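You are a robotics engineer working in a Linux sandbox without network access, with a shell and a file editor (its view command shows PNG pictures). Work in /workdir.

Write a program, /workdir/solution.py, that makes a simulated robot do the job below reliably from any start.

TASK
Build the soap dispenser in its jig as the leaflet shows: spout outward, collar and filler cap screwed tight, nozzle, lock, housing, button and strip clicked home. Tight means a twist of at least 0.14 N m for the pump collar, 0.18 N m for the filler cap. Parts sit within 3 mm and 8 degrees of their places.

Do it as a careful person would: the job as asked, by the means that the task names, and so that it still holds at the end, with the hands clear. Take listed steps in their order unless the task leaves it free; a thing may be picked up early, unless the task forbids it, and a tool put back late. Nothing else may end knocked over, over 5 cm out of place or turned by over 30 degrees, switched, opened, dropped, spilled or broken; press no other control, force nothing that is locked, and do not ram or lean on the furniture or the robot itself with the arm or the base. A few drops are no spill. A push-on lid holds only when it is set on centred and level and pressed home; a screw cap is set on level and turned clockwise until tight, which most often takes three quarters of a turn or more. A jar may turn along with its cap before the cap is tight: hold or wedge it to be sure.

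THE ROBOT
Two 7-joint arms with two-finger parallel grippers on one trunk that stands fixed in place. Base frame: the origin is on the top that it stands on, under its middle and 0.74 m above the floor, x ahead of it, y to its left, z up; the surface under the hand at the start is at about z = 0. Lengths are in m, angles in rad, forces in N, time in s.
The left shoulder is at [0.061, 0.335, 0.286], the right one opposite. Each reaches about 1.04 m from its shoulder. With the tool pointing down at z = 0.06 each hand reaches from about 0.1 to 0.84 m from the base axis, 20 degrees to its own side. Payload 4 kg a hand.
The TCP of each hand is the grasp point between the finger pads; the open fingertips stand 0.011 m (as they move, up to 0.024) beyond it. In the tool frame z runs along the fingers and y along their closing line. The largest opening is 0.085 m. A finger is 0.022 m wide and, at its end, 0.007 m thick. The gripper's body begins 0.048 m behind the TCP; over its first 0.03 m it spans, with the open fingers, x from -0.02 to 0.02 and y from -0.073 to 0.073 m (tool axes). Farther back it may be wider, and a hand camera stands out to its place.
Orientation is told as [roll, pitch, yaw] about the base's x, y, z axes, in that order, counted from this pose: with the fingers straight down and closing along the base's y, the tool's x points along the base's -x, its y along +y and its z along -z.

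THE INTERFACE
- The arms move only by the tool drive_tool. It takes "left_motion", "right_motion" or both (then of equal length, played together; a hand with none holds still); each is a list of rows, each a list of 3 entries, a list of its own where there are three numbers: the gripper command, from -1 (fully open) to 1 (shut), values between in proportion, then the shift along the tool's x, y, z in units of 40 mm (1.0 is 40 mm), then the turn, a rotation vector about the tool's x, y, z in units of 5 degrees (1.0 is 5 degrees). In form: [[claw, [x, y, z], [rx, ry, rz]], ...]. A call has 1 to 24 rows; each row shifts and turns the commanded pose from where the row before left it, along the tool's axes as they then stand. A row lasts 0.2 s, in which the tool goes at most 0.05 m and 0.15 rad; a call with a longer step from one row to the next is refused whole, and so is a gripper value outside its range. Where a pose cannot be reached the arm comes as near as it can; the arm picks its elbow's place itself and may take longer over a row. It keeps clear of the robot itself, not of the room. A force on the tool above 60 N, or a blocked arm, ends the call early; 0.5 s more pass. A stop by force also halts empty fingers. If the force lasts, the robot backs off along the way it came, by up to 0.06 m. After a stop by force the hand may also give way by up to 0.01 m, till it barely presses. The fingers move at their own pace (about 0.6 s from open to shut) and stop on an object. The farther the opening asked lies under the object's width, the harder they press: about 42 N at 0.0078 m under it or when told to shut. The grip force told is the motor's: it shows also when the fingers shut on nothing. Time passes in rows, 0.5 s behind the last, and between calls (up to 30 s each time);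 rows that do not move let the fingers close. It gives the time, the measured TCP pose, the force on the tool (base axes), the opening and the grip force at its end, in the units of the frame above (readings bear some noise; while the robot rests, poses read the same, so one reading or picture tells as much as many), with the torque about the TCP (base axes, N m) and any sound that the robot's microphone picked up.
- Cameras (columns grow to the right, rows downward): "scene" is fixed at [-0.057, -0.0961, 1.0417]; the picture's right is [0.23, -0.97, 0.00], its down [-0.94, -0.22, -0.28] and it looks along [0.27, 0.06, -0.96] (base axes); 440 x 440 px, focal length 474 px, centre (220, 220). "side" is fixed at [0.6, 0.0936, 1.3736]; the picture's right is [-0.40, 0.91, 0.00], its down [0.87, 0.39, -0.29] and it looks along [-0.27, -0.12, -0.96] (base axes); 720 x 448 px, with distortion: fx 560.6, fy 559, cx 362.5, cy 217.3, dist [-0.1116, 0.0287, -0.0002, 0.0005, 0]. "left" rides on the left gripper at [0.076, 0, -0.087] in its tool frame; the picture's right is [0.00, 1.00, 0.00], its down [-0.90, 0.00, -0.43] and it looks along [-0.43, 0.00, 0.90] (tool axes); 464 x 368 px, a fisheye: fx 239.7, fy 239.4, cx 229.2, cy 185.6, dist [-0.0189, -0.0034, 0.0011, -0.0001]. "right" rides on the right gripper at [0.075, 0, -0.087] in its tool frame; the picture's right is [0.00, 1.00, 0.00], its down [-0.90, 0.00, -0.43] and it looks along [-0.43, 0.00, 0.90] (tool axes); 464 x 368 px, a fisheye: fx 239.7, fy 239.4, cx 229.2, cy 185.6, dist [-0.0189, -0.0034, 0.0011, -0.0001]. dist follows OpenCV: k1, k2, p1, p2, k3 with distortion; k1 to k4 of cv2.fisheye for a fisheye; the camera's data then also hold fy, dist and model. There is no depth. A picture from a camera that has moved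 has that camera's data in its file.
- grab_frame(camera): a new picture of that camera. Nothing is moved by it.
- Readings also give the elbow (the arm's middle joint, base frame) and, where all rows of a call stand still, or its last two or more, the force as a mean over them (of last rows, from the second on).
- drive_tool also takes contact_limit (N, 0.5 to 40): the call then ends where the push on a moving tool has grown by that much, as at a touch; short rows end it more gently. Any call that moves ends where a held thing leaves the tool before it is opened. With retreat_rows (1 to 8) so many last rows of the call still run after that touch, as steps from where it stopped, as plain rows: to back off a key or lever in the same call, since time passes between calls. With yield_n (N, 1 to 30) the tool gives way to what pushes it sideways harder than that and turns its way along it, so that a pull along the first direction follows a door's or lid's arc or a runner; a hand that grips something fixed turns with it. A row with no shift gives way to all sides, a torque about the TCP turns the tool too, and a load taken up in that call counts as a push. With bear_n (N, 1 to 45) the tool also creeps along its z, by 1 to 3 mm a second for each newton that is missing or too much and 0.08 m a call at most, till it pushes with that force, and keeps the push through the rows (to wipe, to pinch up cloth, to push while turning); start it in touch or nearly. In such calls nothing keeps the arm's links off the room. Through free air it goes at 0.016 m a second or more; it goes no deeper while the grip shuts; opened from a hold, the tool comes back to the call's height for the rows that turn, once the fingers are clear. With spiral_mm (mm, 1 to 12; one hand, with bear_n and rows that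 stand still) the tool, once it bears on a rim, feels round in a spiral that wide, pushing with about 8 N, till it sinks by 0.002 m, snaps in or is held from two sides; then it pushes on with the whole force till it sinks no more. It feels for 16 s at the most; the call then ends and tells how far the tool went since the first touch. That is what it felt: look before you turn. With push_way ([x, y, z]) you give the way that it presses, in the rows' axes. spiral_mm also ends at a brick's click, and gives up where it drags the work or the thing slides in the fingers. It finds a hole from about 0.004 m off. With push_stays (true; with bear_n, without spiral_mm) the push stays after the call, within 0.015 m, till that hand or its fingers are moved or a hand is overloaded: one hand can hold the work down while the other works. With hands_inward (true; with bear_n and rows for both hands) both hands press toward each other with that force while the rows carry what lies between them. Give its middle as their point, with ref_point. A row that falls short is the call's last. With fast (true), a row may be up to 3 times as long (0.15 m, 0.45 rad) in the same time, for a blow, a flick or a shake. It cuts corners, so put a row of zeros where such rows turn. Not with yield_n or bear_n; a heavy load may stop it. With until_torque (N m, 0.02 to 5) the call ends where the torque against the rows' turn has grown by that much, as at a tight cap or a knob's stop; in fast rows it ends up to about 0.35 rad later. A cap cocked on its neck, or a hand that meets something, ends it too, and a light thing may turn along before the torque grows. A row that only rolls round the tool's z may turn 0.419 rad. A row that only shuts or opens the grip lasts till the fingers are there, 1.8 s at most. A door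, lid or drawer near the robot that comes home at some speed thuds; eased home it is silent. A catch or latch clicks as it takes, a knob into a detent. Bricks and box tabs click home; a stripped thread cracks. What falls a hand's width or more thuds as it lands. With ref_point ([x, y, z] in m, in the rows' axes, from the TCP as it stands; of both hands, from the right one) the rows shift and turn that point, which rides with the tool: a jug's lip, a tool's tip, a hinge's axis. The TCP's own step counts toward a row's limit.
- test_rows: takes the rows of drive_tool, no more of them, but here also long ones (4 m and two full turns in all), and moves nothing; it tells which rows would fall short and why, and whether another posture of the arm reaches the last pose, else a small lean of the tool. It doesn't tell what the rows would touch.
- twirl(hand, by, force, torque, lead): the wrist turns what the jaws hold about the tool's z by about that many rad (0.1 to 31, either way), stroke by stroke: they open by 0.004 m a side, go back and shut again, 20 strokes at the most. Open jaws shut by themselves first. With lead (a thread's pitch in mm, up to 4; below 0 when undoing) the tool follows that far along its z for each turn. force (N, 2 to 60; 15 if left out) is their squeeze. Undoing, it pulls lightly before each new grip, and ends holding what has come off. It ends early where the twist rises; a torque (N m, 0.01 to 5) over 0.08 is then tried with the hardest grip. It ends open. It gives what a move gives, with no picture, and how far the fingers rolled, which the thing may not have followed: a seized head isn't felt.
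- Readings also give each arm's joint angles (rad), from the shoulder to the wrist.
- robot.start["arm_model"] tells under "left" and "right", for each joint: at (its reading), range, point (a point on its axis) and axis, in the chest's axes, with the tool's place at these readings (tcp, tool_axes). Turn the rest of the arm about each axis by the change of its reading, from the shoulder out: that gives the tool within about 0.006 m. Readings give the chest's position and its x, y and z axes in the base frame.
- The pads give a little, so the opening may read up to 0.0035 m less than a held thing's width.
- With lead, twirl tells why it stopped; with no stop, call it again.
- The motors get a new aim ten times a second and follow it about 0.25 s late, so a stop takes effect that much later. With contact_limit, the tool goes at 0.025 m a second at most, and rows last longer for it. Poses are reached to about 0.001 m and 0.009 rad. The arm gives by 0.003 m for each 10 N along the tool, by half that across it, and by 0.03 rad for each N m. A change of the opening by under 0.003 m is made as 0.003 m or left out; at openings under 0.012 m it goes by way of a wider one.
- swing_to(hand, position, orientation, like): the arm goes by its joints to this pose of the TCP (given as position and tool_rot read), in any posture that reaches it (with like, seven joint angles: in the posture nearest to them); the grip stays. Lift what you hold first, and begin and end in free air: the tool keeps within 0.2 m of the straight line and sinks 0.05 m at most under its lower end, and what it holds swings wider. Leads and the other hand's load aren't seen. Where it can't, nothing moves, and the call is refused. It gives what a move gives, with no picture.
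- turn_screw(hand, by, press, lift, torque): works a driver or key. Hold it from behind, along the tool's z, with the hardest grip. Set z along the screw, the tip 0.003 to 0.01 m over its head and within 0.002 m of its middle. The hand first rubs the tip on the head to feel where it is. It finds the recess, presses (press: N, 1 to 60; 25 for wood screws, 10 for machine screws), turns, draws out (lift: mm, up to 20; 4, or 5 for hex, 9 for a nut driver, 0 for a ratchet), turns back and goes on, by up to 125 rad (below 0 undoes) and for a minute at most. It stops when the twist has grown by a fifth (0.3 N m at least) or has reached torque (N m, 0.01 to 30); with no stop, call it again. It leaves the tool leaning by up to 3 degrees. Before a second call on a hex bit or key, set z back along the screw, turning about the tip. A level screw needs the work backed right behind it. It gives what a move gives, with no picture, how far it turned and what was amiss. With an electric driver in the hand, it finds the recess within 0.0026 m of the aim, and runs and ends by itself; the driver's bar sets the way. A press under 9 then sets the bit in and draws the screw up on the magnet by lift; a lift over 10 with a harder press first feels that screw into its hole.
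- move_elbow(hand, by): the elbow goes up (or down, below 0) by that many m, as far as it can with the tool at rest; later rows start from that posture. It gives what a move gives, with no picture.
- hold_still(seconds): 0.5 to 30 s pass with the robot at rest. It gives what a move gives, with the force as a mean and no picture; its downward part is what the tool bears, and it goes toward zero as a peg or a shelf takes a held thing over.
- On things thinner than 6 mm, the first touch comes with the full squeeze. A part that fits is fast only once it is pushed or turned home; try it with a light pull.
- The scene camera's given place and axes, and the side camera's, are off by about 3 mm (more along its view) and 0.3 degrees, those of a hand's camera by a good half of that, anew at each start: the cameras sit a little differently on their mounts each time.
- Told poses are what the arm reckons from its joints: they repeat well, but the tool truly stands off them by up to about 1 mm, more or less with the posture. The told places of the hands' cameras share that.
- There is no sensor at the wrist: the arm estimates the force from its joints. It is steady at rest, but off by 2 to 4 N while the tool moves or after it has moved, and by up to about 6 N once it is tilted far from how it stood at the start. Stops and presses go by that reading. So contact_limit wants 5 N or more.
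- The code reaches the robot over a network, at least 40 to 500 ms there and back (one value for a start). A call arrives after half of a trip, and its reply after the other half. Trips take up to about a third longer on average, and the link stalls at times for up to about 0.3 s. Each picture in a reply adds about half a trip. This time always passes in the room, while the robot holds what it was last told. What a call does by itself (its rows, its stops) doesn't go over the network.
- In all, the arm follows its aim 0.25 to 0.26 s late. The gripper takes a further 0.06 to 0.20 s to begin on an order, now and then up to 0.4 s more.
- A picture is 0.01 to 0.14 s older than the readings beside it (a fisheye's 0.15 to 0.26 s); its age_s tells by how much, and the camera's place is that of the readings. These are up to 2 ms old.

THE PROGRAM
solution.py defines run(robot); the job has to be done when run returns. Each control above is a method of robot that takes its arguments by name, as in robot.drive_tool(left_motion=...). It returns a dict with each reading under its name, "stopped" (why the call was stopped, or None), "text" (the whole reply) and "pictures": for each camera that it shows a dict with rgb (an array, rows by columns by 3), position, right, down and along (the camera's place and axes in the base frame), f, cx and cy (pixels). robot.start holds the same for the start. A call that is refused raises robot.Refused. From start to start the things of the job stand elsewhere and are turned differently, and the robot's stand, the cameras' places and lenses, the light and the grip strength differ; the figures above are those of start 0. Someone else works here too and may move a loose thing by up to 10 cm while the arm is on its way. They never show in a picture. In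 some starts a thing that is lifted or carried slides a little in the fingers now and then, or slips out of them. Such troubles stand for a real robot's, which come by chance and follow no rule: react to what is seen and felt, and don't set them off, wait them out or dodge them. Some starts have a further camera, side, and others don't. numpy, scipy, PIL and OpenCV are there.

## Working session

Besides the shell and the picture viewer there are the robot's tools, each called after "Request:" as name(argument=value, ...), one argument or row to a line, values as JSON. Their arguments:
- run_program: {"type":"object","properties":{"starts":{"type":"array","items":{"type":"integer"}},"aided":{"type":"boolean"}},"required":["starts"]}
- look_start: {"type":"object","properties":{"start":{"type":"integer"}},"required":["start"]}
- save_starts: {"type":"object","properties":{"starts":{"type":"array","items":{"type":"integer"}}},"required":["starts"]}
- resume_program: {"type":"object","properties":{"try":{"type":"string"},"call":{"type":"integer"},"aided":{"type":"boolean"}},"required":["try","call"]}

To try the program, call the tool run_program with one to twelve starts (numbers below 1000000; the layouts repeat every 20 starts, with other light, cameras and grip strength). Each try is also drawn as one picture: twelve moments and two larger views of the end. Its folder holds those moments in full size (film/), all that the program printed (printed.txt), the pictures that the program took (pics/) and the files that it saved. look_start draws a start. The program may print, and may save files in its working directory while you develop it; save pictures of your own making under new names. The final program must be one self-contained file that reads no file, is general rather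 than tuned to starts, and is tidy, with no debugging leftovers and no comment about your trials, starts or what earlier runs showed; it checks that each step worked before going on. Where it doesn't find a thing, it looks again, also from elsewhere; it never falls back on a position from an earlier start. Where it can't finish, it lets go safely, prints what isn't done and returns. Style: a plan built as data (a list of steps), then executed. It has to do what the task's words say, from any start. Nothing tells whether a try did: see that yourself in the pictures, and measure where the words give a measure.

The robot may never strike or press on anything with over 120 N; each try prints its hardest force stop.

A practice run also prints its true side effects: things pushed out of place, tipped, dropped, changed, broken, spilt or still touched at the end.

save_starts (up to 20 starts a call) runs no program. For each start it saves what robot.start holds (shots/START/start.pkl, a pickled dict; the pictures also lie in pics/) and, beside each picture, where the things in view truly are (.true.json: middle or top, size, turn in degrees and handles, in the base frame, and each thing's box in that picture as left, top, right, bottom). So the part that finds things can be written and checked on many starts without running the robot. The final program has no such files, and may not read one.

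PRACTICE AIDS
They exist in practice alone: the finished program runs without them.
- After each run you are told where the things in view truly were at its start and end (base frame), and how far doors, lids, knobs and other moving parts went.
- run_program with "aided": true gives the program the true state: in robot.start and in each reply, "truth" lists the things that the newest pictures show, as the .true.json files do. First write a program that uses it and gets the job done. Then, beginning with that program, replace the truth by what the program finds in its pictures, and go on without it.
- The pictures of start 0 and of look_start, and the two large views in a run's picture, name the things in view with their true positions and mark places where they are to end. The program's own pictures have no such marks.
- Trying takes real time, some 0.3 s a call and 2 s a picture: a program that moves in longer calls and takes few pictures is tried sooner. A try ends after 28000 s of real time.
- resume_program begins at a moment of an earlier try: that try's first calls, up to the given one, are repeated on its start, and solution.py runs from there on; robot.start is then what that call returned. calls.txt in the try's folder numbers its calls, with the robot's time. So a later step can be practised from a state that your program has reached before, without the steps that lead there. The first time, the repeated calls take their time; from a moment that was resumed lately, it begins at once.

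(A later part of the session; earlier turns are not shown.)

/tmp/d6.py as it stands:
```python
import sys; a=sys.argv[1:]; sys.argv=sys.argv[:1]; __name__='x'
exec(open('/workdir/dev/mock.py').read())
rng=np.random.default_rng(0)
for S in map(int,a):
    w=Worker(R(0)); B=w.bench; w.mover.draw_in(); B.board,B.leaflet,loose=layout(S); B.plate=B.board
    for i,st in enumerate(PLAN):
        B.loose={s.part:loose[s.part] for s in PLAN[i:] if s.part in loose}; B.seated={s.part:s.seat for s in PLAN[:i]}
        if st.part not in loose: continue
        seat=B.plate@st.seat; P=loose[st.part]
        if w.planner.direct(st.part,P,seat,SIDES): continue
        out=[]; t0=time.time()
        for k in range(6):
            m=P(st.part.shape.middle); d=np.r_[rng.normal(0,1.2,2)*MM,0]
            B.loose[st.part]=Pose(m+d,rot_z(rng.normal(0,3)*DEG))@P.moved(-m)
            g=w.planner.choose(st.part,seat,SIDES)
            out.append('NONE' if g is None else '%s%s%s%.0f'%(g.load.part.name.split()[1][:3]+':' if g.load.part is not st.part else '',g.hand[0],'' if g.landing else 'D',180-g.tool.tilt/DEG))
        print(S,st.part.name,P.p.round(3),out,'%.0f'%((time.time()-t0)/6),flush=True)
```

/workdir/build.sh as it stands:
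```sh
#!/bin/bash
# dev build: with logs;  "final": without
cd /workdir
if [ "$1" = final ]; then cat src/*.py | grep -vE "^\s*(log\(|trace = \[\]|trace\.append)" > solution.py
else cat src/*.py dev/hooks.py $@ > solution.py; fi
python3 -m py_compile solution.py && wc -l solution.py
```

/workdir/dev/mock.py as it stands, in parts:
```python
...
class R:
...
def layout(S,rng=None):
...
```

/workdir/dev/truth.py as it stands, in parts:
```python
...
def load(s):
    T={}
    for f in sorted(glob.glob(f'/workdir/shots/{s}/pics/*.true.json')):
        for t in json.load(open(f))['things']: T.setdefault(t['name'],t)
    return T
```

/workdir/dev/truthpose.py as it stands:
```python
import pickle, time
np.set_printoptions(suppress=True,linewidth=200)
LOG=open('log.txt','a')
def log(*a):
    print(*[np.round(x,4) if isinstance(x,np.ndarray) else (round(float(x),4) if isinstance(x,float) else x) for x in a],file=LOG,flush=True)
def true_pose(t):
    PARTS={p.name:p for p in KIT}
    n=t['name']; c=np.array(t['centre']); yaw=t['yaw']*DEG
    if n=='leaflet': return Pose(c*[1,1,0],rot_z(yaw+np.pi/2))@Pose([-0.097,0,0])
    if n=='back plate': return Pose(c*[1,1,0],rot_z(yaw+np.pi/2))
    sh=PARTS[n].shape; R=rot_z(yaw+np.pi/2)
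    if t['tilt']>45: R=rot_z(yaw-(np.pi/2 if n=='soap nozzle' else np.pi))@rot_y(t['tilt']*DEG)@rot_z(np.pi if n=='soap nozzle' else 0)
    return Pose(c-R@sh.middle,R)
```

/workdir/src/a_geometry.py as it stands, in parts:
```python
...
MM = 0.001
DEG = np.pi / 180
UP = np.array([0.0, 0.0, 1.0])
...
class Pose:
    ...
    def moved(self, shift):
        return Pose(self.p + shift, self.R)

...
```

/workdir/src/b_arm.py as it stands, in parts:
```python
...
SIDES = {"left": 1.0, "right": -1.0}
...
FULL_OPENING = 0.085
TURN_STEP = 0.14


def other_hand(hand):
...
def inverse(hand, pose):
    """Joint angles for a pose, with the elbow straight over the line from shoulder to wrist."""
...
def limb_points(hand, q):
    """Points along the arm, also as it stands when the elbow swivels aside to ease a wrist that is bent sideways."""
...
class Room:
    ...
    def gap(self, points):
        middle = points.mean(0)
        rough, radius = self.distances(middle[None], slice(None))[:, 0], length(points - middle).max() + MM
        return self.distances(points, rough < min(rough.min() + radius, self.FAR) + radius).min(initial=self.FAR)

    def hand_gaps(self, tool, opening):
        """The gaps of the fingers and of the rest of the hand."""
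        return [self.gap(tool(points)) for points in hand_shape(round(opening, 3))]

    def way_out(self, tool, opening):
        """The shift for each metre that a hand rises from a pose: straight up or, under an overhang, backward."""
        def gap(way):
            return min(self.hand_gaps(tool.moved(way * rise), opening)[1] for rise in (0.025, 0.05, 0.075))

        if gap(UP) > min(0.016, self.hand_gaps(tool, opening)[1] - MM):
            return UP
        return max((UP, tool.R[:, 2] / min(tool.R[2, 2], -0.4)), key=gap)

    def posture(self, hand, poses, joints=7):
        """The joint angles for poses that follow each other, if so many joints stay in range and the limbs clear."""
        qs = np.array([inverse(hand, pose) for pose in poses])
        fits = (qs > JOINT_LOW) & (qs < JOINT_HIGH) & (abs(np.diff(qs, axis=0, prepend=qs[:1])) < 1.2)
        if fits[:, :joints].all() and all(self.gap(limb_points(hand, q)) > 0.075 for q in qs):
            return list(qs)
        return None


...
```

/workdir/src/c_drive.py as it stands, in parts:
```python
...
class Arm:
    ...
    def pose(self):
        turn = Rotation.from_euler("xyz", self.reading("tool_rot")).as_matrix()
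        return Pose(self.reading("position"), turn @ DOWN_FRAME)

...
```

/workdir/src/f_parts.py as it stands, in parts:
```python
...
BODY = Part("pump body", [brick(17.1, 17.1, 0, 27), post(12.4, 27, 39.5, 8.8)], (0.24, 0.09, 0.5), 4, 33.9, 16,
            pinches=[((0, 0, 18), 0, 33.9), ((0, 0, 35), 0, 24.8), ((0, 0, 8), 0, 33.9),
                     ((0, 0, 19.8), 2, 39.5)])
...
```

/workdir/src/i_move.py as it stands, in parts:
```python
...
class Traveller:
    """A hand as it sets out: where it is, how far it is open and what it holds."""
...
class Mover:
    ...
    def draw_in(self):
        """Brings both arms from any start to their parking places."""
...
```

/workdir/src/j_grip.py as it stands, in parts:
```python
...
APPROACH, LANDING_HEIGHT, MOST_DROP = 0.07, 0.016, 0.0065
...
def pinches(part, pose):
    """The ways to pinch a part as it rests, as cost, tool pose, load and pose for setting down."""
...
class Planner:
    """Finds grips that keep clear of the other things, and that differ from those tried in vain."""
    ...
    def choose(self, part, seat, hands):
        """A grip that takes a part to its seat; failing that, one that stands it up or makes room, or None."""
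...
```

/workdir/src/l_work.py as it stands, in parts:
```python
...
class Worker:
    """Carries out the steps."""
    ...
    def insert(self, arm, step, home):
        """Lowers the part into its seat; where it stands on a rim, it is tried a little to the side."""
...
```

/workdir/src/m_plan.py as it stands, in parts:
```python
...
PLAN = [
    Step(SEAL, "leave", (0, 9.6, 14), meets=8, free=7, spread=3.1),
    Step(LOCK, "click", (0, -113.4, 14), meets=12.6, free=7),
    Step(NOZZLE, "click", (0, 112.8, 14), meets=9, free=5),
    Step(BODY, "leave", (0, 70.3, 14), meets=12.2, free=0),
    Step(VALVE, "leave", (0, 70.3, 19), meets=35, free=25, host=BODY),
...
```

```bash
cat /tmp/o1.txt /tmp/o2.txt | tr -d "',"
```

```text
0 lock barrel [0.302 0.244 0.008] [l35 l35 l35 l35 l35 l35] 16
0 soap nozzle [0.357 0.206 0.007] [l35 l45 l35 l35 l35 l45] 3
0 front strip [ 0.194 -0.316  0.   ] [r35 r35 r35 r35 r35 r35] 2
1 lock barrel [ 0.273 -0.202  0.008] [l20 l20 l20 l20 l20 l20] 12
1 soap nozzle [0.315 0.307 0.007] [l20 l20 l20 l20 l35 l20] 1
2 lock barrel [ 0.486 -0.002  0.008] [l20 l20 l20 l20 l20 l20] 15
2 soap nozzle [0.205 0.185 0.007] [l35 l35 l35 l35 l35 l35] 4
2 pump body [0.094 0.029 0.   ] [r35 r35 r20 l10 r35 r20] 4
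2 pump collar [0.19  0.266 0.   ] [l35 l35 l35 l35 l35 l35] 4
3 tank seal [ 0.155 -0.24   0.   ] [r35 r35 r35 r35 r35 r35] 4
3 lock barrel [ 0.478 -0.187  0.008] [r10 r10 r10 r10 r10 r10] 3
3 soap nozzle [0.505 0.167 0.007] [r35 r35 r35 r35 r35 r35] 4
3 push button [0.144 0.252 0.   ] [l35 l35 l35 l35 l35 l35] 3
4 lock barrel [ 0.365 -0.145  0.008] [l20 l20 l20 l20 l20 l20] 12
4 soap nozzle [0.538 0.29  0.007] [l0 l0 l0 l0 l0 l0] 1
4 blue piston [0.229 0.384 0.   ] [l20 l20 l20 l20 l20 l20] 8
4 push button [0.173 0.289 0.   ] [l35 l35 l35 l35 l35 l35] 3
5 tank seal [0.106 0.133 0.   ] [l10 l10 l10 l10 l10 l10] 35
5 lock barrel [ 0.127 -0.058  0.008] [l20 l20 l20 l20 l20 r20] 4
5 soap nozzle [0.169 0.145 0.007] [l20 l20 l20 l20 l20 l20] 2
5 pump collar [0.055 0.131 0.   ] [l35 l35 l35 l35 l35 l35] 23
5 pump housing [0.16  0.273 0.   ] [l35 l35 l35 l35 l35 l35] 4
5 push button [0.225 0.393 0.   ] [l20 l20 l20 l20 l20 l20] 2
10 lock barrel [0.288 0.165 0.008] [r20 r20 r20 r20 r20 r20] 11
10 soap nozzle [0.193 0.186 0.007] [l20 l20 l20 l20 l20 l20] 2
11 lock barrel [ 0.435 -0.21   0.008] [l20 l20 l20 l20 l20 l20] 5
11 soap nozzle [0.193 0.284 0.007] [l45 l35 l45 l35 l35 l45] 1
11 soap tank [ 0.105 -0.188  0.   ] [r35 r35 r35 r45 r35 r35] 3
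11 filler cap [ 0.63  -0.218  0.   ] [r20 r20 r20 r20 r20 r20] 3
12 lock barrel [ 0.505 -0.142  0.008] [l20 l20 l35 l35 l20 l20] 11
12 soap nozzle [0.296 0.349 0.007] [l45 l35 l45 l20 l35 l35] 2
12 push button [0.205 0.412 0.   ] [l20 l20 l20 l20 l20 l20] 2
12 soap tank [0.13  0.049 0.   ] [l10 l10 l10 l10 l10 l10] 3
12 filler cap [0.177 0.304 0.   ] [l35 l35 l35 l35 l35 l35] 4
13 lock barrel [0.352 0.035 0.008] [l0 l0 l0 l0 l0 l0] 3
13 soap nozzle [0.399 0.283 0.007] [l20 l20 l20 l20 l20 l35] 2
13 push button [0.167 0.337 0.   ] [l35 l35 l35 l35 l35 l35] 2
14 lock barrel [0.433 0.306 0.008] [l20 l20 l20 l20 l20 l20] 17
14 soap nozzle [0.537 0.448 0.007] [l20 l20 l20 l20 l20 l20] 1
14 push button [0.146 0.319 0.   ] [l35 l35 l35 l35 l35 l35] 2
15 lock barrel [ 0.179 -0.216  0.008] [r35 r35 r35 r35 r35 r35] 19
15 soap nozzle [0.324 0.282 0.007] [l10 l10 l10 l10 l10 l10] 2
16 lock barrel [ 0.547 -0.037  0.008] [l10 l10 l10 l10 l10 l10] 5
16 soap nozzle [0.522 0.095 0.007] [l20 l20 l20 l20 l20 l20] 4
17 lock barrel [ 0.536 -0.131  0.008] [r20 r20 r20 r20 r20 r20] 17
17 soap nozzle [0.59  0.366 0.007] [l45 l45 l35 l45 l45 l45] 4
18 lock barrel [ 0.252 -0.082  0.008] [l20 l20 l20 l20 l20 l20] 7
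18 soap nozzle [0.39  0.218 0.007] [l0 l0 l0 l0 l0 l0] 2
19 lock barrel [ 0.512 -0.146  0.008] [l20 l20 l20 l20 l20 l20] 7
19 soap nozzle [0.284 0.171 0.007] [l10 l10 l10 l10 l10 l10] 2
```

```bash
sleep 240; tail -n +24 /tmp/o1.txt | tr -d "',"
```

```text
5 soap tank [ 0.212 -0.274  0.   ] [l20 l20 l20 l20 l20 l20] 45
5 front strip [ 0.095 -0.139  0.   ] [l10 l10 l10 l10 l10 l10] 11
```

```bash
cd /workdir; export OMP_NUM_THREADS=1 OPENBLAS_NUM_THREADS=1; cat > /tmp/d7.py <<'E'
import sys; a=sys.argv[1:]; sys.argv=sys.argv[:1]; __name__='x'
exec(open('/workdir/dev/mock.py').read())
S=int(a[0]); i=int(a[1]); st=PLAN[i]
w=Worker(R(0)); B=w.bench; w.mover.draw_in(); B.board,B.leaflet,loose=layout(S); B.plate=B.board
B.loose={s.part:loose[s.part] for s in PLAN[i:] if s.part in loose}; B.seated={s.part:s.seat for s in PLAN[:i]}
_l=Planner.landing; _r=Traveller.route; RC=[0,0]
def rt(s,*x,**k):
    t=time.time(); r=_r(s,*x,**k); RC[0]+=1; RC[1]+=time.time()-t; return r
Traveller.route=rt
def ld(s,tr,hold,helps=None):
    t=time.time(); RC[:]=0,0; r=_l(s,tr,hold,helps); print('landing',tr.hand,tr.load.part.name,tr.pose.p.round(3),round(tr.pose.yaw/DEG),round(180-tr.pose.tilt/DEG),'->',round(r[0],1),'%.1fs routes %d %.1fs'%(time.time()-t,*RC),flush=True); return r
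Planner.landing=ld
t=time.time(); g=w.planner.choose(st.part,B.plate@st.seat,SIDES); print(g and (g.load.part.name,g.hand,180-g.tool.tilt/DEG),time.time()-t)
E
MK=/tmp/mk2 timeout 280 python3 /tmp/d7.py 5 12;  tail -n +26 /tmp/o1.txt | tr -d "',"
```

```text
landing right filler sieve [ 0.081 -0.194  0.033] -167 35 -> 4.0 2.1s routes 1 0.5s
landing right filler sieve [ 0.08  -0.191  0.033] -152 35 -> 3.9 2.1s routes 1 0.5s
landing right filler sieve [ 0.078 -0.189  0.033] -137 35 -> 3.9 2.1s routes 1 0.5s
landing right filler sieve [ 0.076 -0.187  0.033] -122 35 -> 3.9 2.1s routes 1 0.6s
landing right filler sieve [ 0.057 -0.192  0.031] -17 45 -> inf 7.8s routes 9 3.0s
landing right filler sieve [ 0.083 -0.196  0.031] 178 45 -> 4.5 1.7s routes 1 0.3s
landing right filler sieve [ 0.057 -0.196  0.031] -2 45 -> inf 7.4s routes 9 2.7s
landing right filler sieve [ 0.083 -0.193  0.031] -167 45 -> 4.4 1.9s routes 1 0.4s
landing right filler sieve [ 0.082 -0.19   0.031] -152 45 -> 4.3 1.8s routes 1 0.4s
landing right filler sieve [ 0.08  -0.187  0.031] -137 45 -> 4.2 2.0s routes 1 0.5s
landing right filler sieve [ 0.077 -0.185  0.031] -122 45 -> 4.2 2.1s routes 1 0.5s
landing right filler sieve [ 0.054 -0.191  0.03 ] -17 35 -> inf 14.0s routes 15 5.4s
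landing left filler sieve [ 0.073 -0.191  0.035] -122 20 -> 2.7 2.5s routes 1 0.4s
landing left filler sieve [ 0.075 -0.192  0.035] -137 20 -> 2.7 2.6s routes 1 0.5s
landing left filler sieve [ 0.075 -0.192  0.035] 43 20 -> 2.2 2.4s routes 1 0.2s
landing left filler sieve [ 0.076 -0.193  0.035] -152 20 -> 2.7 2.6s routes 1 0.5s
landing left filler sieve [ 0.076 -0.193  0.035] 28 20 -> 2.3 2.2s routes 1 0.2s
landing left filler sieve [ 0.076 -0.195  0.035] -167 20 -> 2.7 2.5s routes 1 0.4s
landing left filler sieve [ 0.076 -0.195  0.035] 13 20 -> 2.5 2.5s routes 1 0.3s
landing left filler sieve [ 0.079 -0.191  0.036] -152 10 -> 2.4 2.3s routes 1 0.2s
landing right filler sieve [ 0.082 -0.196  0.034] 178 55 -> inf 3.8s routes 5 1.3s
landing right filler sieve [ 0.058 -0.196  0.034] -2 55 -> inf 2.0s routes 3 0.5s
landing right filler sieve [ 0.082 -0.193  0.034] -167 55 -> inf 3.5s routes 5 1.1s
landing left filler sieve [ 0.077 -0.185  0.034] 58 20 -> 2.0 2.0s routes 1 0.2s
('filler sieve', 'left', np.float64(20.000000000157428)) 81.11315727233887
```

```bash
cd /workdir; export OMP_NUM_THREADS=1 OPENBLAS_NUM_THREADS=1; pkill -f d6.py; MK=/tmp/mk1 timeout 560 python3 /tmp/d6.py 8 7 > /tmp/o1.txt 2>&1 & MK=/tmp/mk2 timeout 560 python3 /tmp/d6.py 6 9 > /tmp/o2.txt 2>&1; wait; cat /tmp/o1.txt /tmp/o2.txt | tr -d "',"
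```

```text
8 lock barrel [ 0.469 -0.232  0.008] [l20 l20 l20 l20 l20 l20] 3
8 soap nozzle [0.332 0.208 0.007] [l10 l10 l10 l10 l10 l10] 2
8 pump body [0.079 0.241 0.   ] [NONE r55 r55 NONE r55 NONE] 1
8 pump housing [0.1   0.036 0.   ] [l20 l20 l35 l20 l20 l35] 5
8 filler sieve [ 0.051 -0.224  0.   ] [r35 r35 r35 r35 r35 r35] 10
7 lock barrel [0.554 0.014 0.008] [l20 l20 l20 l20 l20 l20] 16
7 soap nozzle [0.264 0.196 0.007] [l10 l20 l35 l35 l20 l10] 2
6 tank seal [ 0.174 -0.231  0.   ] [r20 r20 r20 r20 r20 r20] 11
6 lock barrel [0.272 0.168 0.008] [r20 r20 r20 r10 r20 r10] 3
6 soap nozzle [0.303 0.271 0.007] [l20 l20 l10 l35 l10 l10] 1
6 pump spring [0.101 0.219 0.   ] [l35 l35 l35 l35 l35 l35] 4
6 pump housing [ 0.137 -0.014  0.   ] [lD0 l20 l20 l20 l20 lD0] 10
6 push button [0.081 0.143 0.   ] [l20 l20 l20 l20 l20 l20] 8
6 filler sieve [ 0.073 -0.114  0.   ] [r35 l10 l10 l10 l10 r35] 41
6 filler cap [ 0.112 -0.251  0.   ] [r35 r35 r35 r35 r35 r35] 10
9 lock barrel [ 0.176 -0.057  0.008] [l20 l20 l20 l20 l20 l20] 2
9 soap nozzle [0.249 0.276 0.007] [l35 l35 l35 l35 l35 l35] 2
```

```bash
cd /workdir; export OMP_NUM_THREADS=1 OPENBLAS_NUM_THREADS=1; sed -n 14,119p src/f_parts.py; cat > /tmp/d8.py <<'E'
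import sys; a=sys.argv[1:]; sys.argv=sys.argv[:1]; __name__='x'
exec(open('/workdir/dev/mock.py').read())
S=8; i=3; st=PLAN[i]
w=Worker(R(0)); B=w.bench; w.mover.draw_in(); B.board,B.leaflet,loose=layout(S); B.plate=B.board
B.loose={s.part:loose[s.part] for s in PLAN[i:] if s.part in loose}; B.seated={s.part:s.seat for s in PLAN[:i]}
for cost,tool,load,hold in pinches(BODY,B.loose[BODY]):
    for hand in SIDES:
        room=w.mover.room(hand,but=BODY); g=room.hand_gaps(tool,load.width+0.008)
        if g[1]>-0.002:
            high=tool.moved(APPROACH*room.way_out(tool,load.width))
            print(hand,'yaw %.0f lean %.0f w %.0f'%(tool.yaw/DEG,180-tool.tilt/DEG,load.width/MM),'gaps',np.round(np.array(g)/MM),'high',round(room.hand_gaps(high,load.width)[1]/MM),'post',bool(room.posture(hand,[tool])),bool(room.posture(hand,[high,tool])),inverse(hand,tool),round(room.gap(limb_points(hand,inverse(hand,tool)))/MM))
E
MK=/tmp/mk2 python3 /tmp/d8.py | awk 'NR%3!=0 || 1' | sort | uniq | awk '{k=$1$3$5$7; if(!(k in s)){s[k]=1; print}}'
```

```text
              Solid([(8.1, 14), (11.4, 14), (11.4, 26.6), (8.9, 26.6), (8.1, 24.5)], (0, -113.4, 0)),
              Solid([(0, 14), (3.8, 14), (3.8, 21.5), (3.1, 23), (0, 23)], (0, 112.8, 0)),
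              Solid([(0, 14), (5.6, 14), (5.6, 21), (5.0, 22), (0, 22)], (0, 9.6, 0)))
LEAFLET_FACE = brick(149, 210, -3, 0, (74.5, 0, 134.5), rot_y(-60 * DEG))
LEAFLET = Shape(LEAFLET_FACE, brick(96.5, 210, 0, 4, (96.5, 0, 0)), brick(50, 210, 0, 150, (143, 0, 0)))
SURROUNDINGS = [upright_block((0.375, 1), (-2, 2), (0, 2)), upright_block((-1, 1), (0.61, 1), (0, 2)),
                upright_block((0.15, 1), (-1, -0.42), (0, 0.28))]
MAT = upright_block((-2, 2), (-2, 2), (-1, 0))
OWN_SIDE = (-0.37, 0.6)


class Part:
    """A part, in a frame on its underside whose x is the line on which the fingers close on it.

    tone: its colour as View.tone tells it; ways: how many ways round it fits, 0 if it is round;
    width: what the pads span; tip: the fingertips' height on it; squeeze: how much less the jaws are told;
    lying: how else it may be laid out, as (tilt, spin); pinches: how it is taken to be moved, the best way first,
    as (middle, axis, width); rights: the tilt from which it rocks back onto its foot;
    reversible: it fits either way up; spins: the pads do not set its turn, which matters; mirrors: it is shiny.
    """

    def __init__(self, name, solids, tone, ways, width, tip, squeeze=10, lying=(), pinches=(),
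                 rights=20, reversible=False, spins=False, mirrors=False):
        self.name, self.shape, self.tone = name, Shape(*solids), np.array(tone)
        self.ways, self.width, self.tip, self.squeeze = ways, width * MM, tip * MM, squeeze * MM
        self.turns = [Pose(R=rot_z(a)) for a in np.linspace(0, 2 * np.pi, ways or 24, endpoint=False)]
        self.pinches = [(np.array(middle) * MM, axis, span * MM)
                        for middle, axis, span in pinches or [((0, 0, tip + 4), 0, width)]]
        self.rights, self.reversible, self.spins, self.mirrors = rights * DEG, reversible, spins, mirrors
        self.rests = [self.resting(tilt * DEG, spin * DEG) for tilt, spin in [(0, 0), *lying]]

    def outline(self, pose):
        """The points that span what shows of the part; on its side, a shiny one mirrors the mat at its flanks."""
        return self.shape.points * ([0.8, 0.8, 1] if self.mirrors and abs(pose.R[2, 2]) < 0.7 else 1)

    def resting(self, tilt, spin):
        pose = Pose(R=rot_x(tilt) @ rot_z(spin))
        return pose.moved(-np.r_[pose(self.shape.middle)[:2], pose(self.shape.points)[:, 2].min()])

    @cached_property
    def sides(self):
        """The different rests into which the part can fall."""
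        found = []
        for up in -self.shape.undersides:
            rest = self.resting(np.arccos(np.clip(up[2], -1, 1)), np.arctan2(*up[:2]) * (self.ways > 0))
            if not (self.reversible and up[2] < -0.9) and all((rest @ turn).R[2] @ other.R[2] < 0.985
                                                              for turn, other in product(self.turns, found)):
                found.append(rest)
        return found

    def tidied(self, pose):
        """The same pose, but a round part has its x level and a reversible one its top up."""
        up = pose.R[:, 2] * (-1 if self.reversible and pose.tilt > np.pi / 2 + 0.01 else 1)
        tilt, yaw = np.arccos(np.clip(up[2], -1, 1)), np.arctan2(up[0], -up[1])
        axes = pose.R if self.ways else rot_z(yaw) @ rot_x(tilt)
        return Pose(pose(self.shape.middle), axes) @ Pose(-self.shape.middle)

    def dropped(self, pose):
        """Where the part comes to rest when it is let go on the mat."""
        down = -UP if pose.tilt < self.rights else min(self.shape.undersides, key=lambda way: way @ pose.R[2])
        axis = np.cross(UP, pose.R @ down)
        rest = self.tidied(Pose(R=rot_about(unit(axis) * np.arctan2(length(axis), -down @ pose.R[2])) @ pose.R))
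        return rest.moved(np.r_[(pose(self.shape.middle) - rest(self.shape.middle))[:2],
                                -rest(self.shape.points)[:, 2].min()])


SEAL = Part("tank seal", [post(11.8, 0, 10, 6.2)], (0.61, -0.55, 0.05), 0, 22.4, 6, squeeze=1,
            pinches=[((0, 0, 8), 0, 22.9), ((0, 0, 5), 2, 10)], reversible=True)
LOCK = Part("lock barrel", [Solid([(0, 0), (7.9, 0), (7.9, 26), (9.9, 26), (9.9, 32), (2.7, 32), (2.7, 26), (0, 26)])],
            (0.2, 0.1, 0.25), 0, 19.7, 23, lying=[(85.6, 0)],
            pinches=[((0, 0, 29), 0, 19.7), ((0, 0, 16), 2, 32), ((0, 0, 13), 0, 15.8)], mirrors=True)
NOZZLE = Part("soap nozzle", [Solid([(4, 0), (7.4, 0), (7.4, 25), (0, 25), (0, 10), (4, 10)]),
                              post(3.6, 0, 19, at=(0, 0, 19), turn=rot_x(-np.pi / 2))],
              (0.18, 0.13, -0.5), 1, 14.8, 12, lying=[(90, 101), (90, -101)],
              pinches=[((0, 5.8, 19), 1, 26.4), ((0, 0, 12.5), 2, 25), ((0, 0, 16), 0, 14.8)], spins=True)
BODY = Part("pump body", [brick(17.1, 17.1, 0, 27), post(12.4, 27, 39.5, 8.8)], (0.24, 0.09, 0.5), 4, 33.9, 16,
            pinches=[((0, 0, 18), 0, 33.9), ((0, 0, 35), 0, 24.8), ((0, 0, 8), 0, 33.9),
                     ((0, 0, 19.8), 2, 39.5)])
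VALVE = Part("check valve", [Solid([(0, 0), (8.4, 0), (8.4, 3), (4.1, 3), (4.1, 19.5), (0, 19.5)])],
             (1.1, 0.0, -0.2), 0, 8.1, 15, rights=38,
             pinches=[((0, 0, 10), 0, 8.1), ((0, 0, 16), 0, 8.1), ((0, 0, 1.5), 0, 16.8), ((0, 0, 9.7), 2, 20)])
SPRING = Part("pump spring", [post(8, 0, 21, 6.2)], (0.2, 0.1, 0.0), 0, 15.9, 15, squeeze=2,
              pinches=[((0, 0, 15), 0, 15.9), ((0, 0, 10.5), 2, 21)], reversible=True)
PISTON = Part("blue piston", [Solid([(0, 0), (8.4, 0), (8.4, 9.5), (4, 9.5), (4, 38), (0, 38)])],
              (-0.27, 0.53, -0.15), 0, 8.1, 26,
              pinches=[((0, 0, 23), 0, 8.1), ((0, 0, 6), 0, 16.8), ((0, 0, 32), 0, 8.1), ((0, 0, 19), 2, 38.5)])
COLLAR = Part("pump collar", [Solid([(13, 0), (16.9, 0), (16.9, 14), (4.5, 14), (4.5, 12), (13, 12)])],
              (0.23, 0.11, 0.7), 0, 33.4, 3, pinches=[((0, 0, 7), 0, 33.4), ((0, 0, 7), 2, 14)])
HOUSING = Part("pump housing", [Solid([(26, 0), (29, 0), (29, 48), (0, 48), (0, 45), (26, 45)], box=(0, 0)),
                                post(5.8, 44.9, 48.1)], (0.2, 0.16, -0.5), 4, 58, 33,
               pinches=[((0, 0, 26), 0, 58), ((0, 0, 37), 0, 58), ((0, 0, 14), 0, 58), ((0, 0, 24), 2, 48)])
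BUTTON = Part("push button", [Solid([(4.3, 0), (22, 0), (22, 13.5), (20.6, 15), (0, 15), (0, 10), (4.3, 10)])],
              (0.21, 0.14, 0.3), 0, 43.5, 3, pinches=[((0, 0, 7), 0, 43.5), ((0, 0, 7.5), 2, 15)])
TANK = Part("soap tank", [brick(25.1, 62.7, 0, 39.5), post(13.5, 39.5, 55.5, 9.3, at=(0, -41.5, 0)),
                          post(2.6, 39.5, 44.5), post(2.6, 39.5, 44.5, at=(0, 45.3, 0))],
            (0.25, 0.11, 0.8), 1, 49.9, 24,
            pinches=[*[((0, y, 24), 0, 49.9) for y in (0, 25, -25)], ((0, -41.5, 51), 1, 27),
                     ((10, 22, 20), 2, 39.5), ((-10, 22, 20), 2, 39.5)])
STRIP = Part("front strip", [brick(14, 36, 0, 11), brick(11.3, 33.3, 10.8, 11.1)], (0.2, 0.15, 0.05), 2, 28.1, 3,
             pinches=[((0, 0, 6), 0, 28.1), ((0, 0, 6), 1, 72), ((0, 22, 6), 0, 28.1), ((0, 0, 5.5), 2, 11)])
SIEVE = Part("filler sieve", [Solid([(0, 0), (8.7, 0), (8.7, 14), (12.5, 14), (12.5, 21), (7.7, 21), (7, 3), (0, 3)])],
             (-0.33, -0.25, 0.05), 0, 24.6, 16,
             pinches=[((0, 0, 17.5), 0, 24.6), ((0, 0, 7), 0, 17.4), ((0, 0, 10.5), 2, 21.5)])
CAP = Part("filler cap", [Solid([(14.5, 0), (18.1, 0), (18.1, 18), (0, 18), (0, 15), (14.5, 15)])],
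           (0.49, 0.28, 0.67), 0, 35.7, 6, pinches=[((0, 0, 9), 0, 35.7), ((0, 0, 9), 2, 18)])
KIT = [SEAL, LOCK, NOZZLE, BODY, VALVE, SPRING, PISTON, COLLAR, HOUSING, BUTTON, TANK, STRIP, SIEVE, CAP]
left yaw -10 lean 35 w 25 gaps [10.  2.] high 5 post False False [ 0.54453793  0.64371869  0.          2.55947526 -0.40538291  0.55382429 -3.09925194] 120
left yaw -10 lean 35 w 34 gaps [ 6. -1.] high 2 post False False [ 0.54516917  0.71974745  0.          2.56407988 -0.46596668  0.48071046 -3.03032502] 120
left yaw -10 lean 45 w 25 gaps [11.  8.] high 11 post False False [ 0.48580869  0.77501282  0.          2.42738494 -0.33163528  0.72770295 -3.11360834] 120
left yaw -10 lean 45 w 34 gaps [12. 14.] high 15 post False False [ 0.47612923  0.86785354  0.          2.39218337 -0.34368002  0.67302735 -3.08525306] 120
left yaw -10 lean 55 w 25 gaps [12. 15.] high 17 post False False [ 0.4486694   0.91295541  0.          2.29701477 -0.28838288  0.89423671 -3.11786886] 120
left yaw -10 lean 55 w 34 gaps [ 8. 12.] high 14 post False False [ 0.44917472  0.96797034  0.          2.28736001 -0.29996391  0.85083715 -3.10064198] 120
left yaw 170 lean 20 w 34 gaps [11. -1.] high 1 post False False [ 0.6789438   0.60389568  0.          2.74418572 -1.024938    0.19462642  0.5379079 ] 120
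left yaw 170 lean 35 w 25 gaps [10.  2.] high 5 post False False [ 0.54453793  0.64371869  0.          2.55947526 -0.40538291  0.55382429  0.04234072] 120
left yaw 170 lean 35 w 34 gaps [ 6. -1.] high 2 post False False [ 0.54516917  0.71974745  0.          2.56407988 -0.46596668  0.48071046  0.11126763] 120
left yaw 170 lean 45 w 25 gaps [11.  8.] high 11 post True True [ 0.48580869  0.77501282  0.          2.42738494 -0.33163528  0.72770295  0.02798431] 120
left yaw 170 lean 45 w 34 gaps [12. 10.] high 15 post True True [ 0.47612923  0.86785354  0.          2.39218337 -0.34368002  0.67302735  0.05633959] 120
left yaw 170 lean 55 w 25 gaps [12. 13.] high 17 post True True [ 0.4486694   0.91295541  0.          2.29701477 -0.28838288  0.89423671  0.0237238 ] 120
left yaw 80 lean 10 w 25 gaps [30.  4.] high 4 post False False [ 1.51860311  0.40752657  0.          2.78123003  0.30827195  0.12900796 -0.08247166] 104
left yaw 80 lean 10 w 34 gaps [30.  4.] high 4 post False False [ 1.51842096  0.53019744  0.          2.8065223  -1.00224887 -0.04637441  1.22533633] 43
left yaw 80 lean 20 w 25 gaps [17. 11.] high 11 post False False [1.56798188 0.46943648 0.         2.66180428 0.1724753  0.35925983 0.00519438] 113
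left yaw 80 lean 20 w 34 gaps [17. 11.] high 11 post False False [ 1.5677608   0.5617915   0.          2.67785778  0.24364576  0.25312023 -0.069108  ] 85
right yaw -10 lean 35 w 25 gaps [10.  2.] high 5 post True True [ 1.21637896  0.96705635  0.          1.36167231 -0.703341    1.06034347  2.18203911] 120
right yaw -10 lean 35 w 34 gaps [ 6. -1.] high 2 post True True [ 1.21707472  0.99676805  0.          1.36389092 -0.71559586  1.03579223  2.20560907] 120
right yaw -10 lean 45 w 25 gaps [11.  8.] high 11 post True True [ 1.14107103  1.0453981   0.          1.3195732  -0.83225775  1.1817935   2.31896675] 120
right yaw -10 lean 45 w 34 gaps [12. 14.] high 15 post True True [ 1.12627463  1.09746535  0.          1.30327661 -0.83550395  1.1652931   2.35511189] 120
right yaw -10 lean 55 w 25 gaps [12. 15.] high 17 post True True [ 1.07962535  1.14107982  0.          1.25828408 -0.9340314   1.31780584  2.41617414] 120
right yaw -10 lean 55 w 34 gaps [ 8. 12.] high 14 post True True [ 1.0805525   1.17320165  0.          1.25012639 -0.93976829  1.30311335  2.43577673] 120
right yaw 170 lean 20 w 34 gaps [11. -1.] high 1 post True True [ 1.32885534  0.92665375  0.          1.39303194 -0.45137301  0.89836075 -1.20583426] 105
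right yaw 170 lean 35 w 25 gaps [10.  2.] high 5 post True True [ 1.21637896  0.96705635  0.          1.36167231 -0.703341    1.06034347 -0.95955354] 120
right yaw 170 lean 35 w 34 gaps [ 6. -1.] high 2 post True True [ 1.21707472  0.99676805  0.          1.36389092 -0.71559586  1.03579223 -0.93598358] 120
right yaw 170 lean 45 w 25 gaps [11.  8.] high 11 post True True [ 1.14107103  1.0453981   0.          1.3195732  -0.83225775  1.1817935  -0.8226259 ] 120
right yaw 170 lean 45 w 34 gaps [12. 10.] high 15 post True True [ 1.12627463  1.09746535  0.          1.30327661 -0.83550395  1.1652931  -0.78648076] 120
right yaw 170 lean 55 w 25 gaps [12. 13.] high 17 post True True [ 1.07962535  1.14107982  0.          1.25828408 -0.9340314   1.31780584 -0.72541851] 120
right yaw 80 lean 10 w 25 gaps [30.  4.] high 7 post False False [1.55519526 0.77106348 0.         1.61801826 0.05011448 0.58071014 2.94312583] 43
right yaw 80 lean 10 w 34 gaps [30.  4.] high 11 post False False [1.55515695 0.8025549  0.         1.62604269 0.0533549  0.54124577 2.93933326] 43
right yaw 80 lean 20 w 25 gaps [17. 11.] high 28 post False False [1.56962752 0.72784752 0.         1.77964084 0.20389962 0.29564849 2.78321234] 38
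right yaw 80 lean 20 w 34 gaps [17. 11.] high 11 post False False [1.56953791 0.7836314  0.         1.78884226 0.25895918 0.23235902 2.72628279] 38
```

```bash
cd /workdir; export OMP_NUM_THREADS=1 OPENBLAS_NUM_THREADS=1; python3 - <<'E'
import sys; sys.path.insert(0,'/workdir/dev'); from ed import *
cut('b_arm','    def way_out(','    def posture(','''    def way_out(self, tool, opening):
        """The shift for each metre that a hand rises from a pose: straight up or, where that is tight, backward."""
        def spare(way):
            return min(self.hand_gaps(tool.moved(way * rise), opening)[1] - needed for rise, needed in RISING_GAPS)

        return UP if spare(UP) > 0 else max((UP, tool.R[:, 2] / min(tool.R[2, 2], -0.4)), key=spare)

''')
sub('b_arm','TURN_STEP = 0.14\n','TURN_STEP = 0.14\nRISING_GAPS = [(0.025, 0.011), (0.05, 0.015), (0.07, 0.018)]\n')
E
sed -n '/def way_out/,/def posture/p' src/b_arm.py; sed -i 's/range(6)/range(int(os.environ.get("N",6)))/' /tmp/d6.py; N=8 MK=/tmp/mk1 timeout 560 python3 /tmp/d6.py 8 > /tmp/o1.txt 2>&1 & MK=/tmp/mk2 timeout 560 python3 dev/mock.py 8 4 > /tmp/o2.txt 2>&1; wait; cat /tmp/o1.txt /tmp/o2.txt | tr -d "',"; cat /tmp/p7.py
```

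```text
    def way_out(self, tool, opening):
        """The shift for each metre that a hand rises from a pose: straight up or, where that is tight, backward."""
        def spare(way):
            return min(self.hand_gaps(tool.moved(way * rise), opening)[1] - needed for rise, needed in RISING_GAPS)

        return UP if spare(UP) > 0 else max((UP, tool.R[:, 2] / min(tool.R[2, 2], -0.4)), key=spare)

    def posture(self, hand, poses, joints=7):
8 lock barrel [ 0.469 -0.232  0.008] [l20 l20 l20 l20 l20 l20 l20 l20] 4
8 soap nozzle [0.332 0.208 0.007] [l10 l10 l10 l10 l10 l20 l10 l20] 2
8 pump body [0.079 0.241 0.   ] [l45 l45 l45 l45 l55 l45 l45 l45] 3
8 pump housing [0.1   0.036 0.   ] [l35 l20 l20 l20 l20 l35 l20 l20] 6
8 filler sieve [ 0.051 -0.224  0.   ] [r35 r35 r35 r35 r35 r35 r35 r35] 14
== 8 The dispenser is built.
   t 1033 calls 633 cpu 57 barrel:r L10/58 g40; nozzle:l L10/10 g40; nozzle:l L20/58 g33; body:l L45/45 g10; housing:r L20/20 g33; sieve:r L35/35 g28
== 4 The dispenser is built.
   t 915 calls 592 cpu 57 barrel:l L20/58 g27; nozzle:l L0/0 g27; nozzle:l L20/58 g25; piston:l L20/20 g63; button:l L35/35 g31
exec(open('/tmp/p3.py').read().split("def one")[0])
def one(a):
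    i,seed,where=a; st=PLAN[i]; part=st.part; rng=np.random.default_rng(seed*1000+i*20); S=int(rng.integers(20))
    sides=[r for r in part.sides if 60<r.tilt/DEG<110]; rest=sides[rng.integers(len(sides))]
    B=Bench(); B.board,B.leaflet,B.loose=layout(S); B.plate=B.board
    B.seated={s.part:s.seat for s in PLAN[:i]}; B.loose={p:P for p,P in B.loose.items() if p not in B.seated and p is not part}
    near=Room((LEAFLET.blocks(B.leaflet) if where=='L' else BOARD.blocks(B.board) if where=='J' else ROBOT.blocks(Pose())))
    while 1:
        P=Pose((rng.uniform(.0,.7),B.board.p[1]+rng.uniform(-.3,.4),0),rot_z(rng.uniform(0,7)))@rest
        pts=P(part.shape.points); gap=near.gap(pts)
        if 0<gap<0.016 and Room(B.blocks()).gap(pts)>0: break
    B.loose[part]=P=tidied(part,P); pl=Planner(Mover(FakeRig,B)); t0=time.time()
    T=list(pl.takes(part,P,SIDES)); ok=bool(T)
    if not T: ok=any(any(pl.takes(n,B.loose[n],SIDES)) for n in pl.neighbours(part)) and 'nb'
    ref=B.leaflet if where=='L' else B.board if where=='J' else Pose()
    return ok,'%s S%d %s gap %.0f rel %s yaw %.0f takes %d %s'%(a,S,part.name.split()[1],gap/MM,np.round(ref.inv()(P(part.shape.middle))[:2]/MM),wrap(P.yaw-ref.yaw)/DEG,len(T),ok)
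if __name__=='__main__':
    from multiprocessing import Pool
    for where in sys.argv[2]:
        A=[(i,s,where) for s in eval(sys.argv[1]) for i in range(14)]
        with Pool(2) as p: R=p.map(one,A)
        print(where,sum(r[0] is True for r in R),len(R)); print('\n'.join(r[1] for r in R if r[0] is not True))
```

```bash
cd /workdir; ./build.sh
```

```text
2301 solution.py
```

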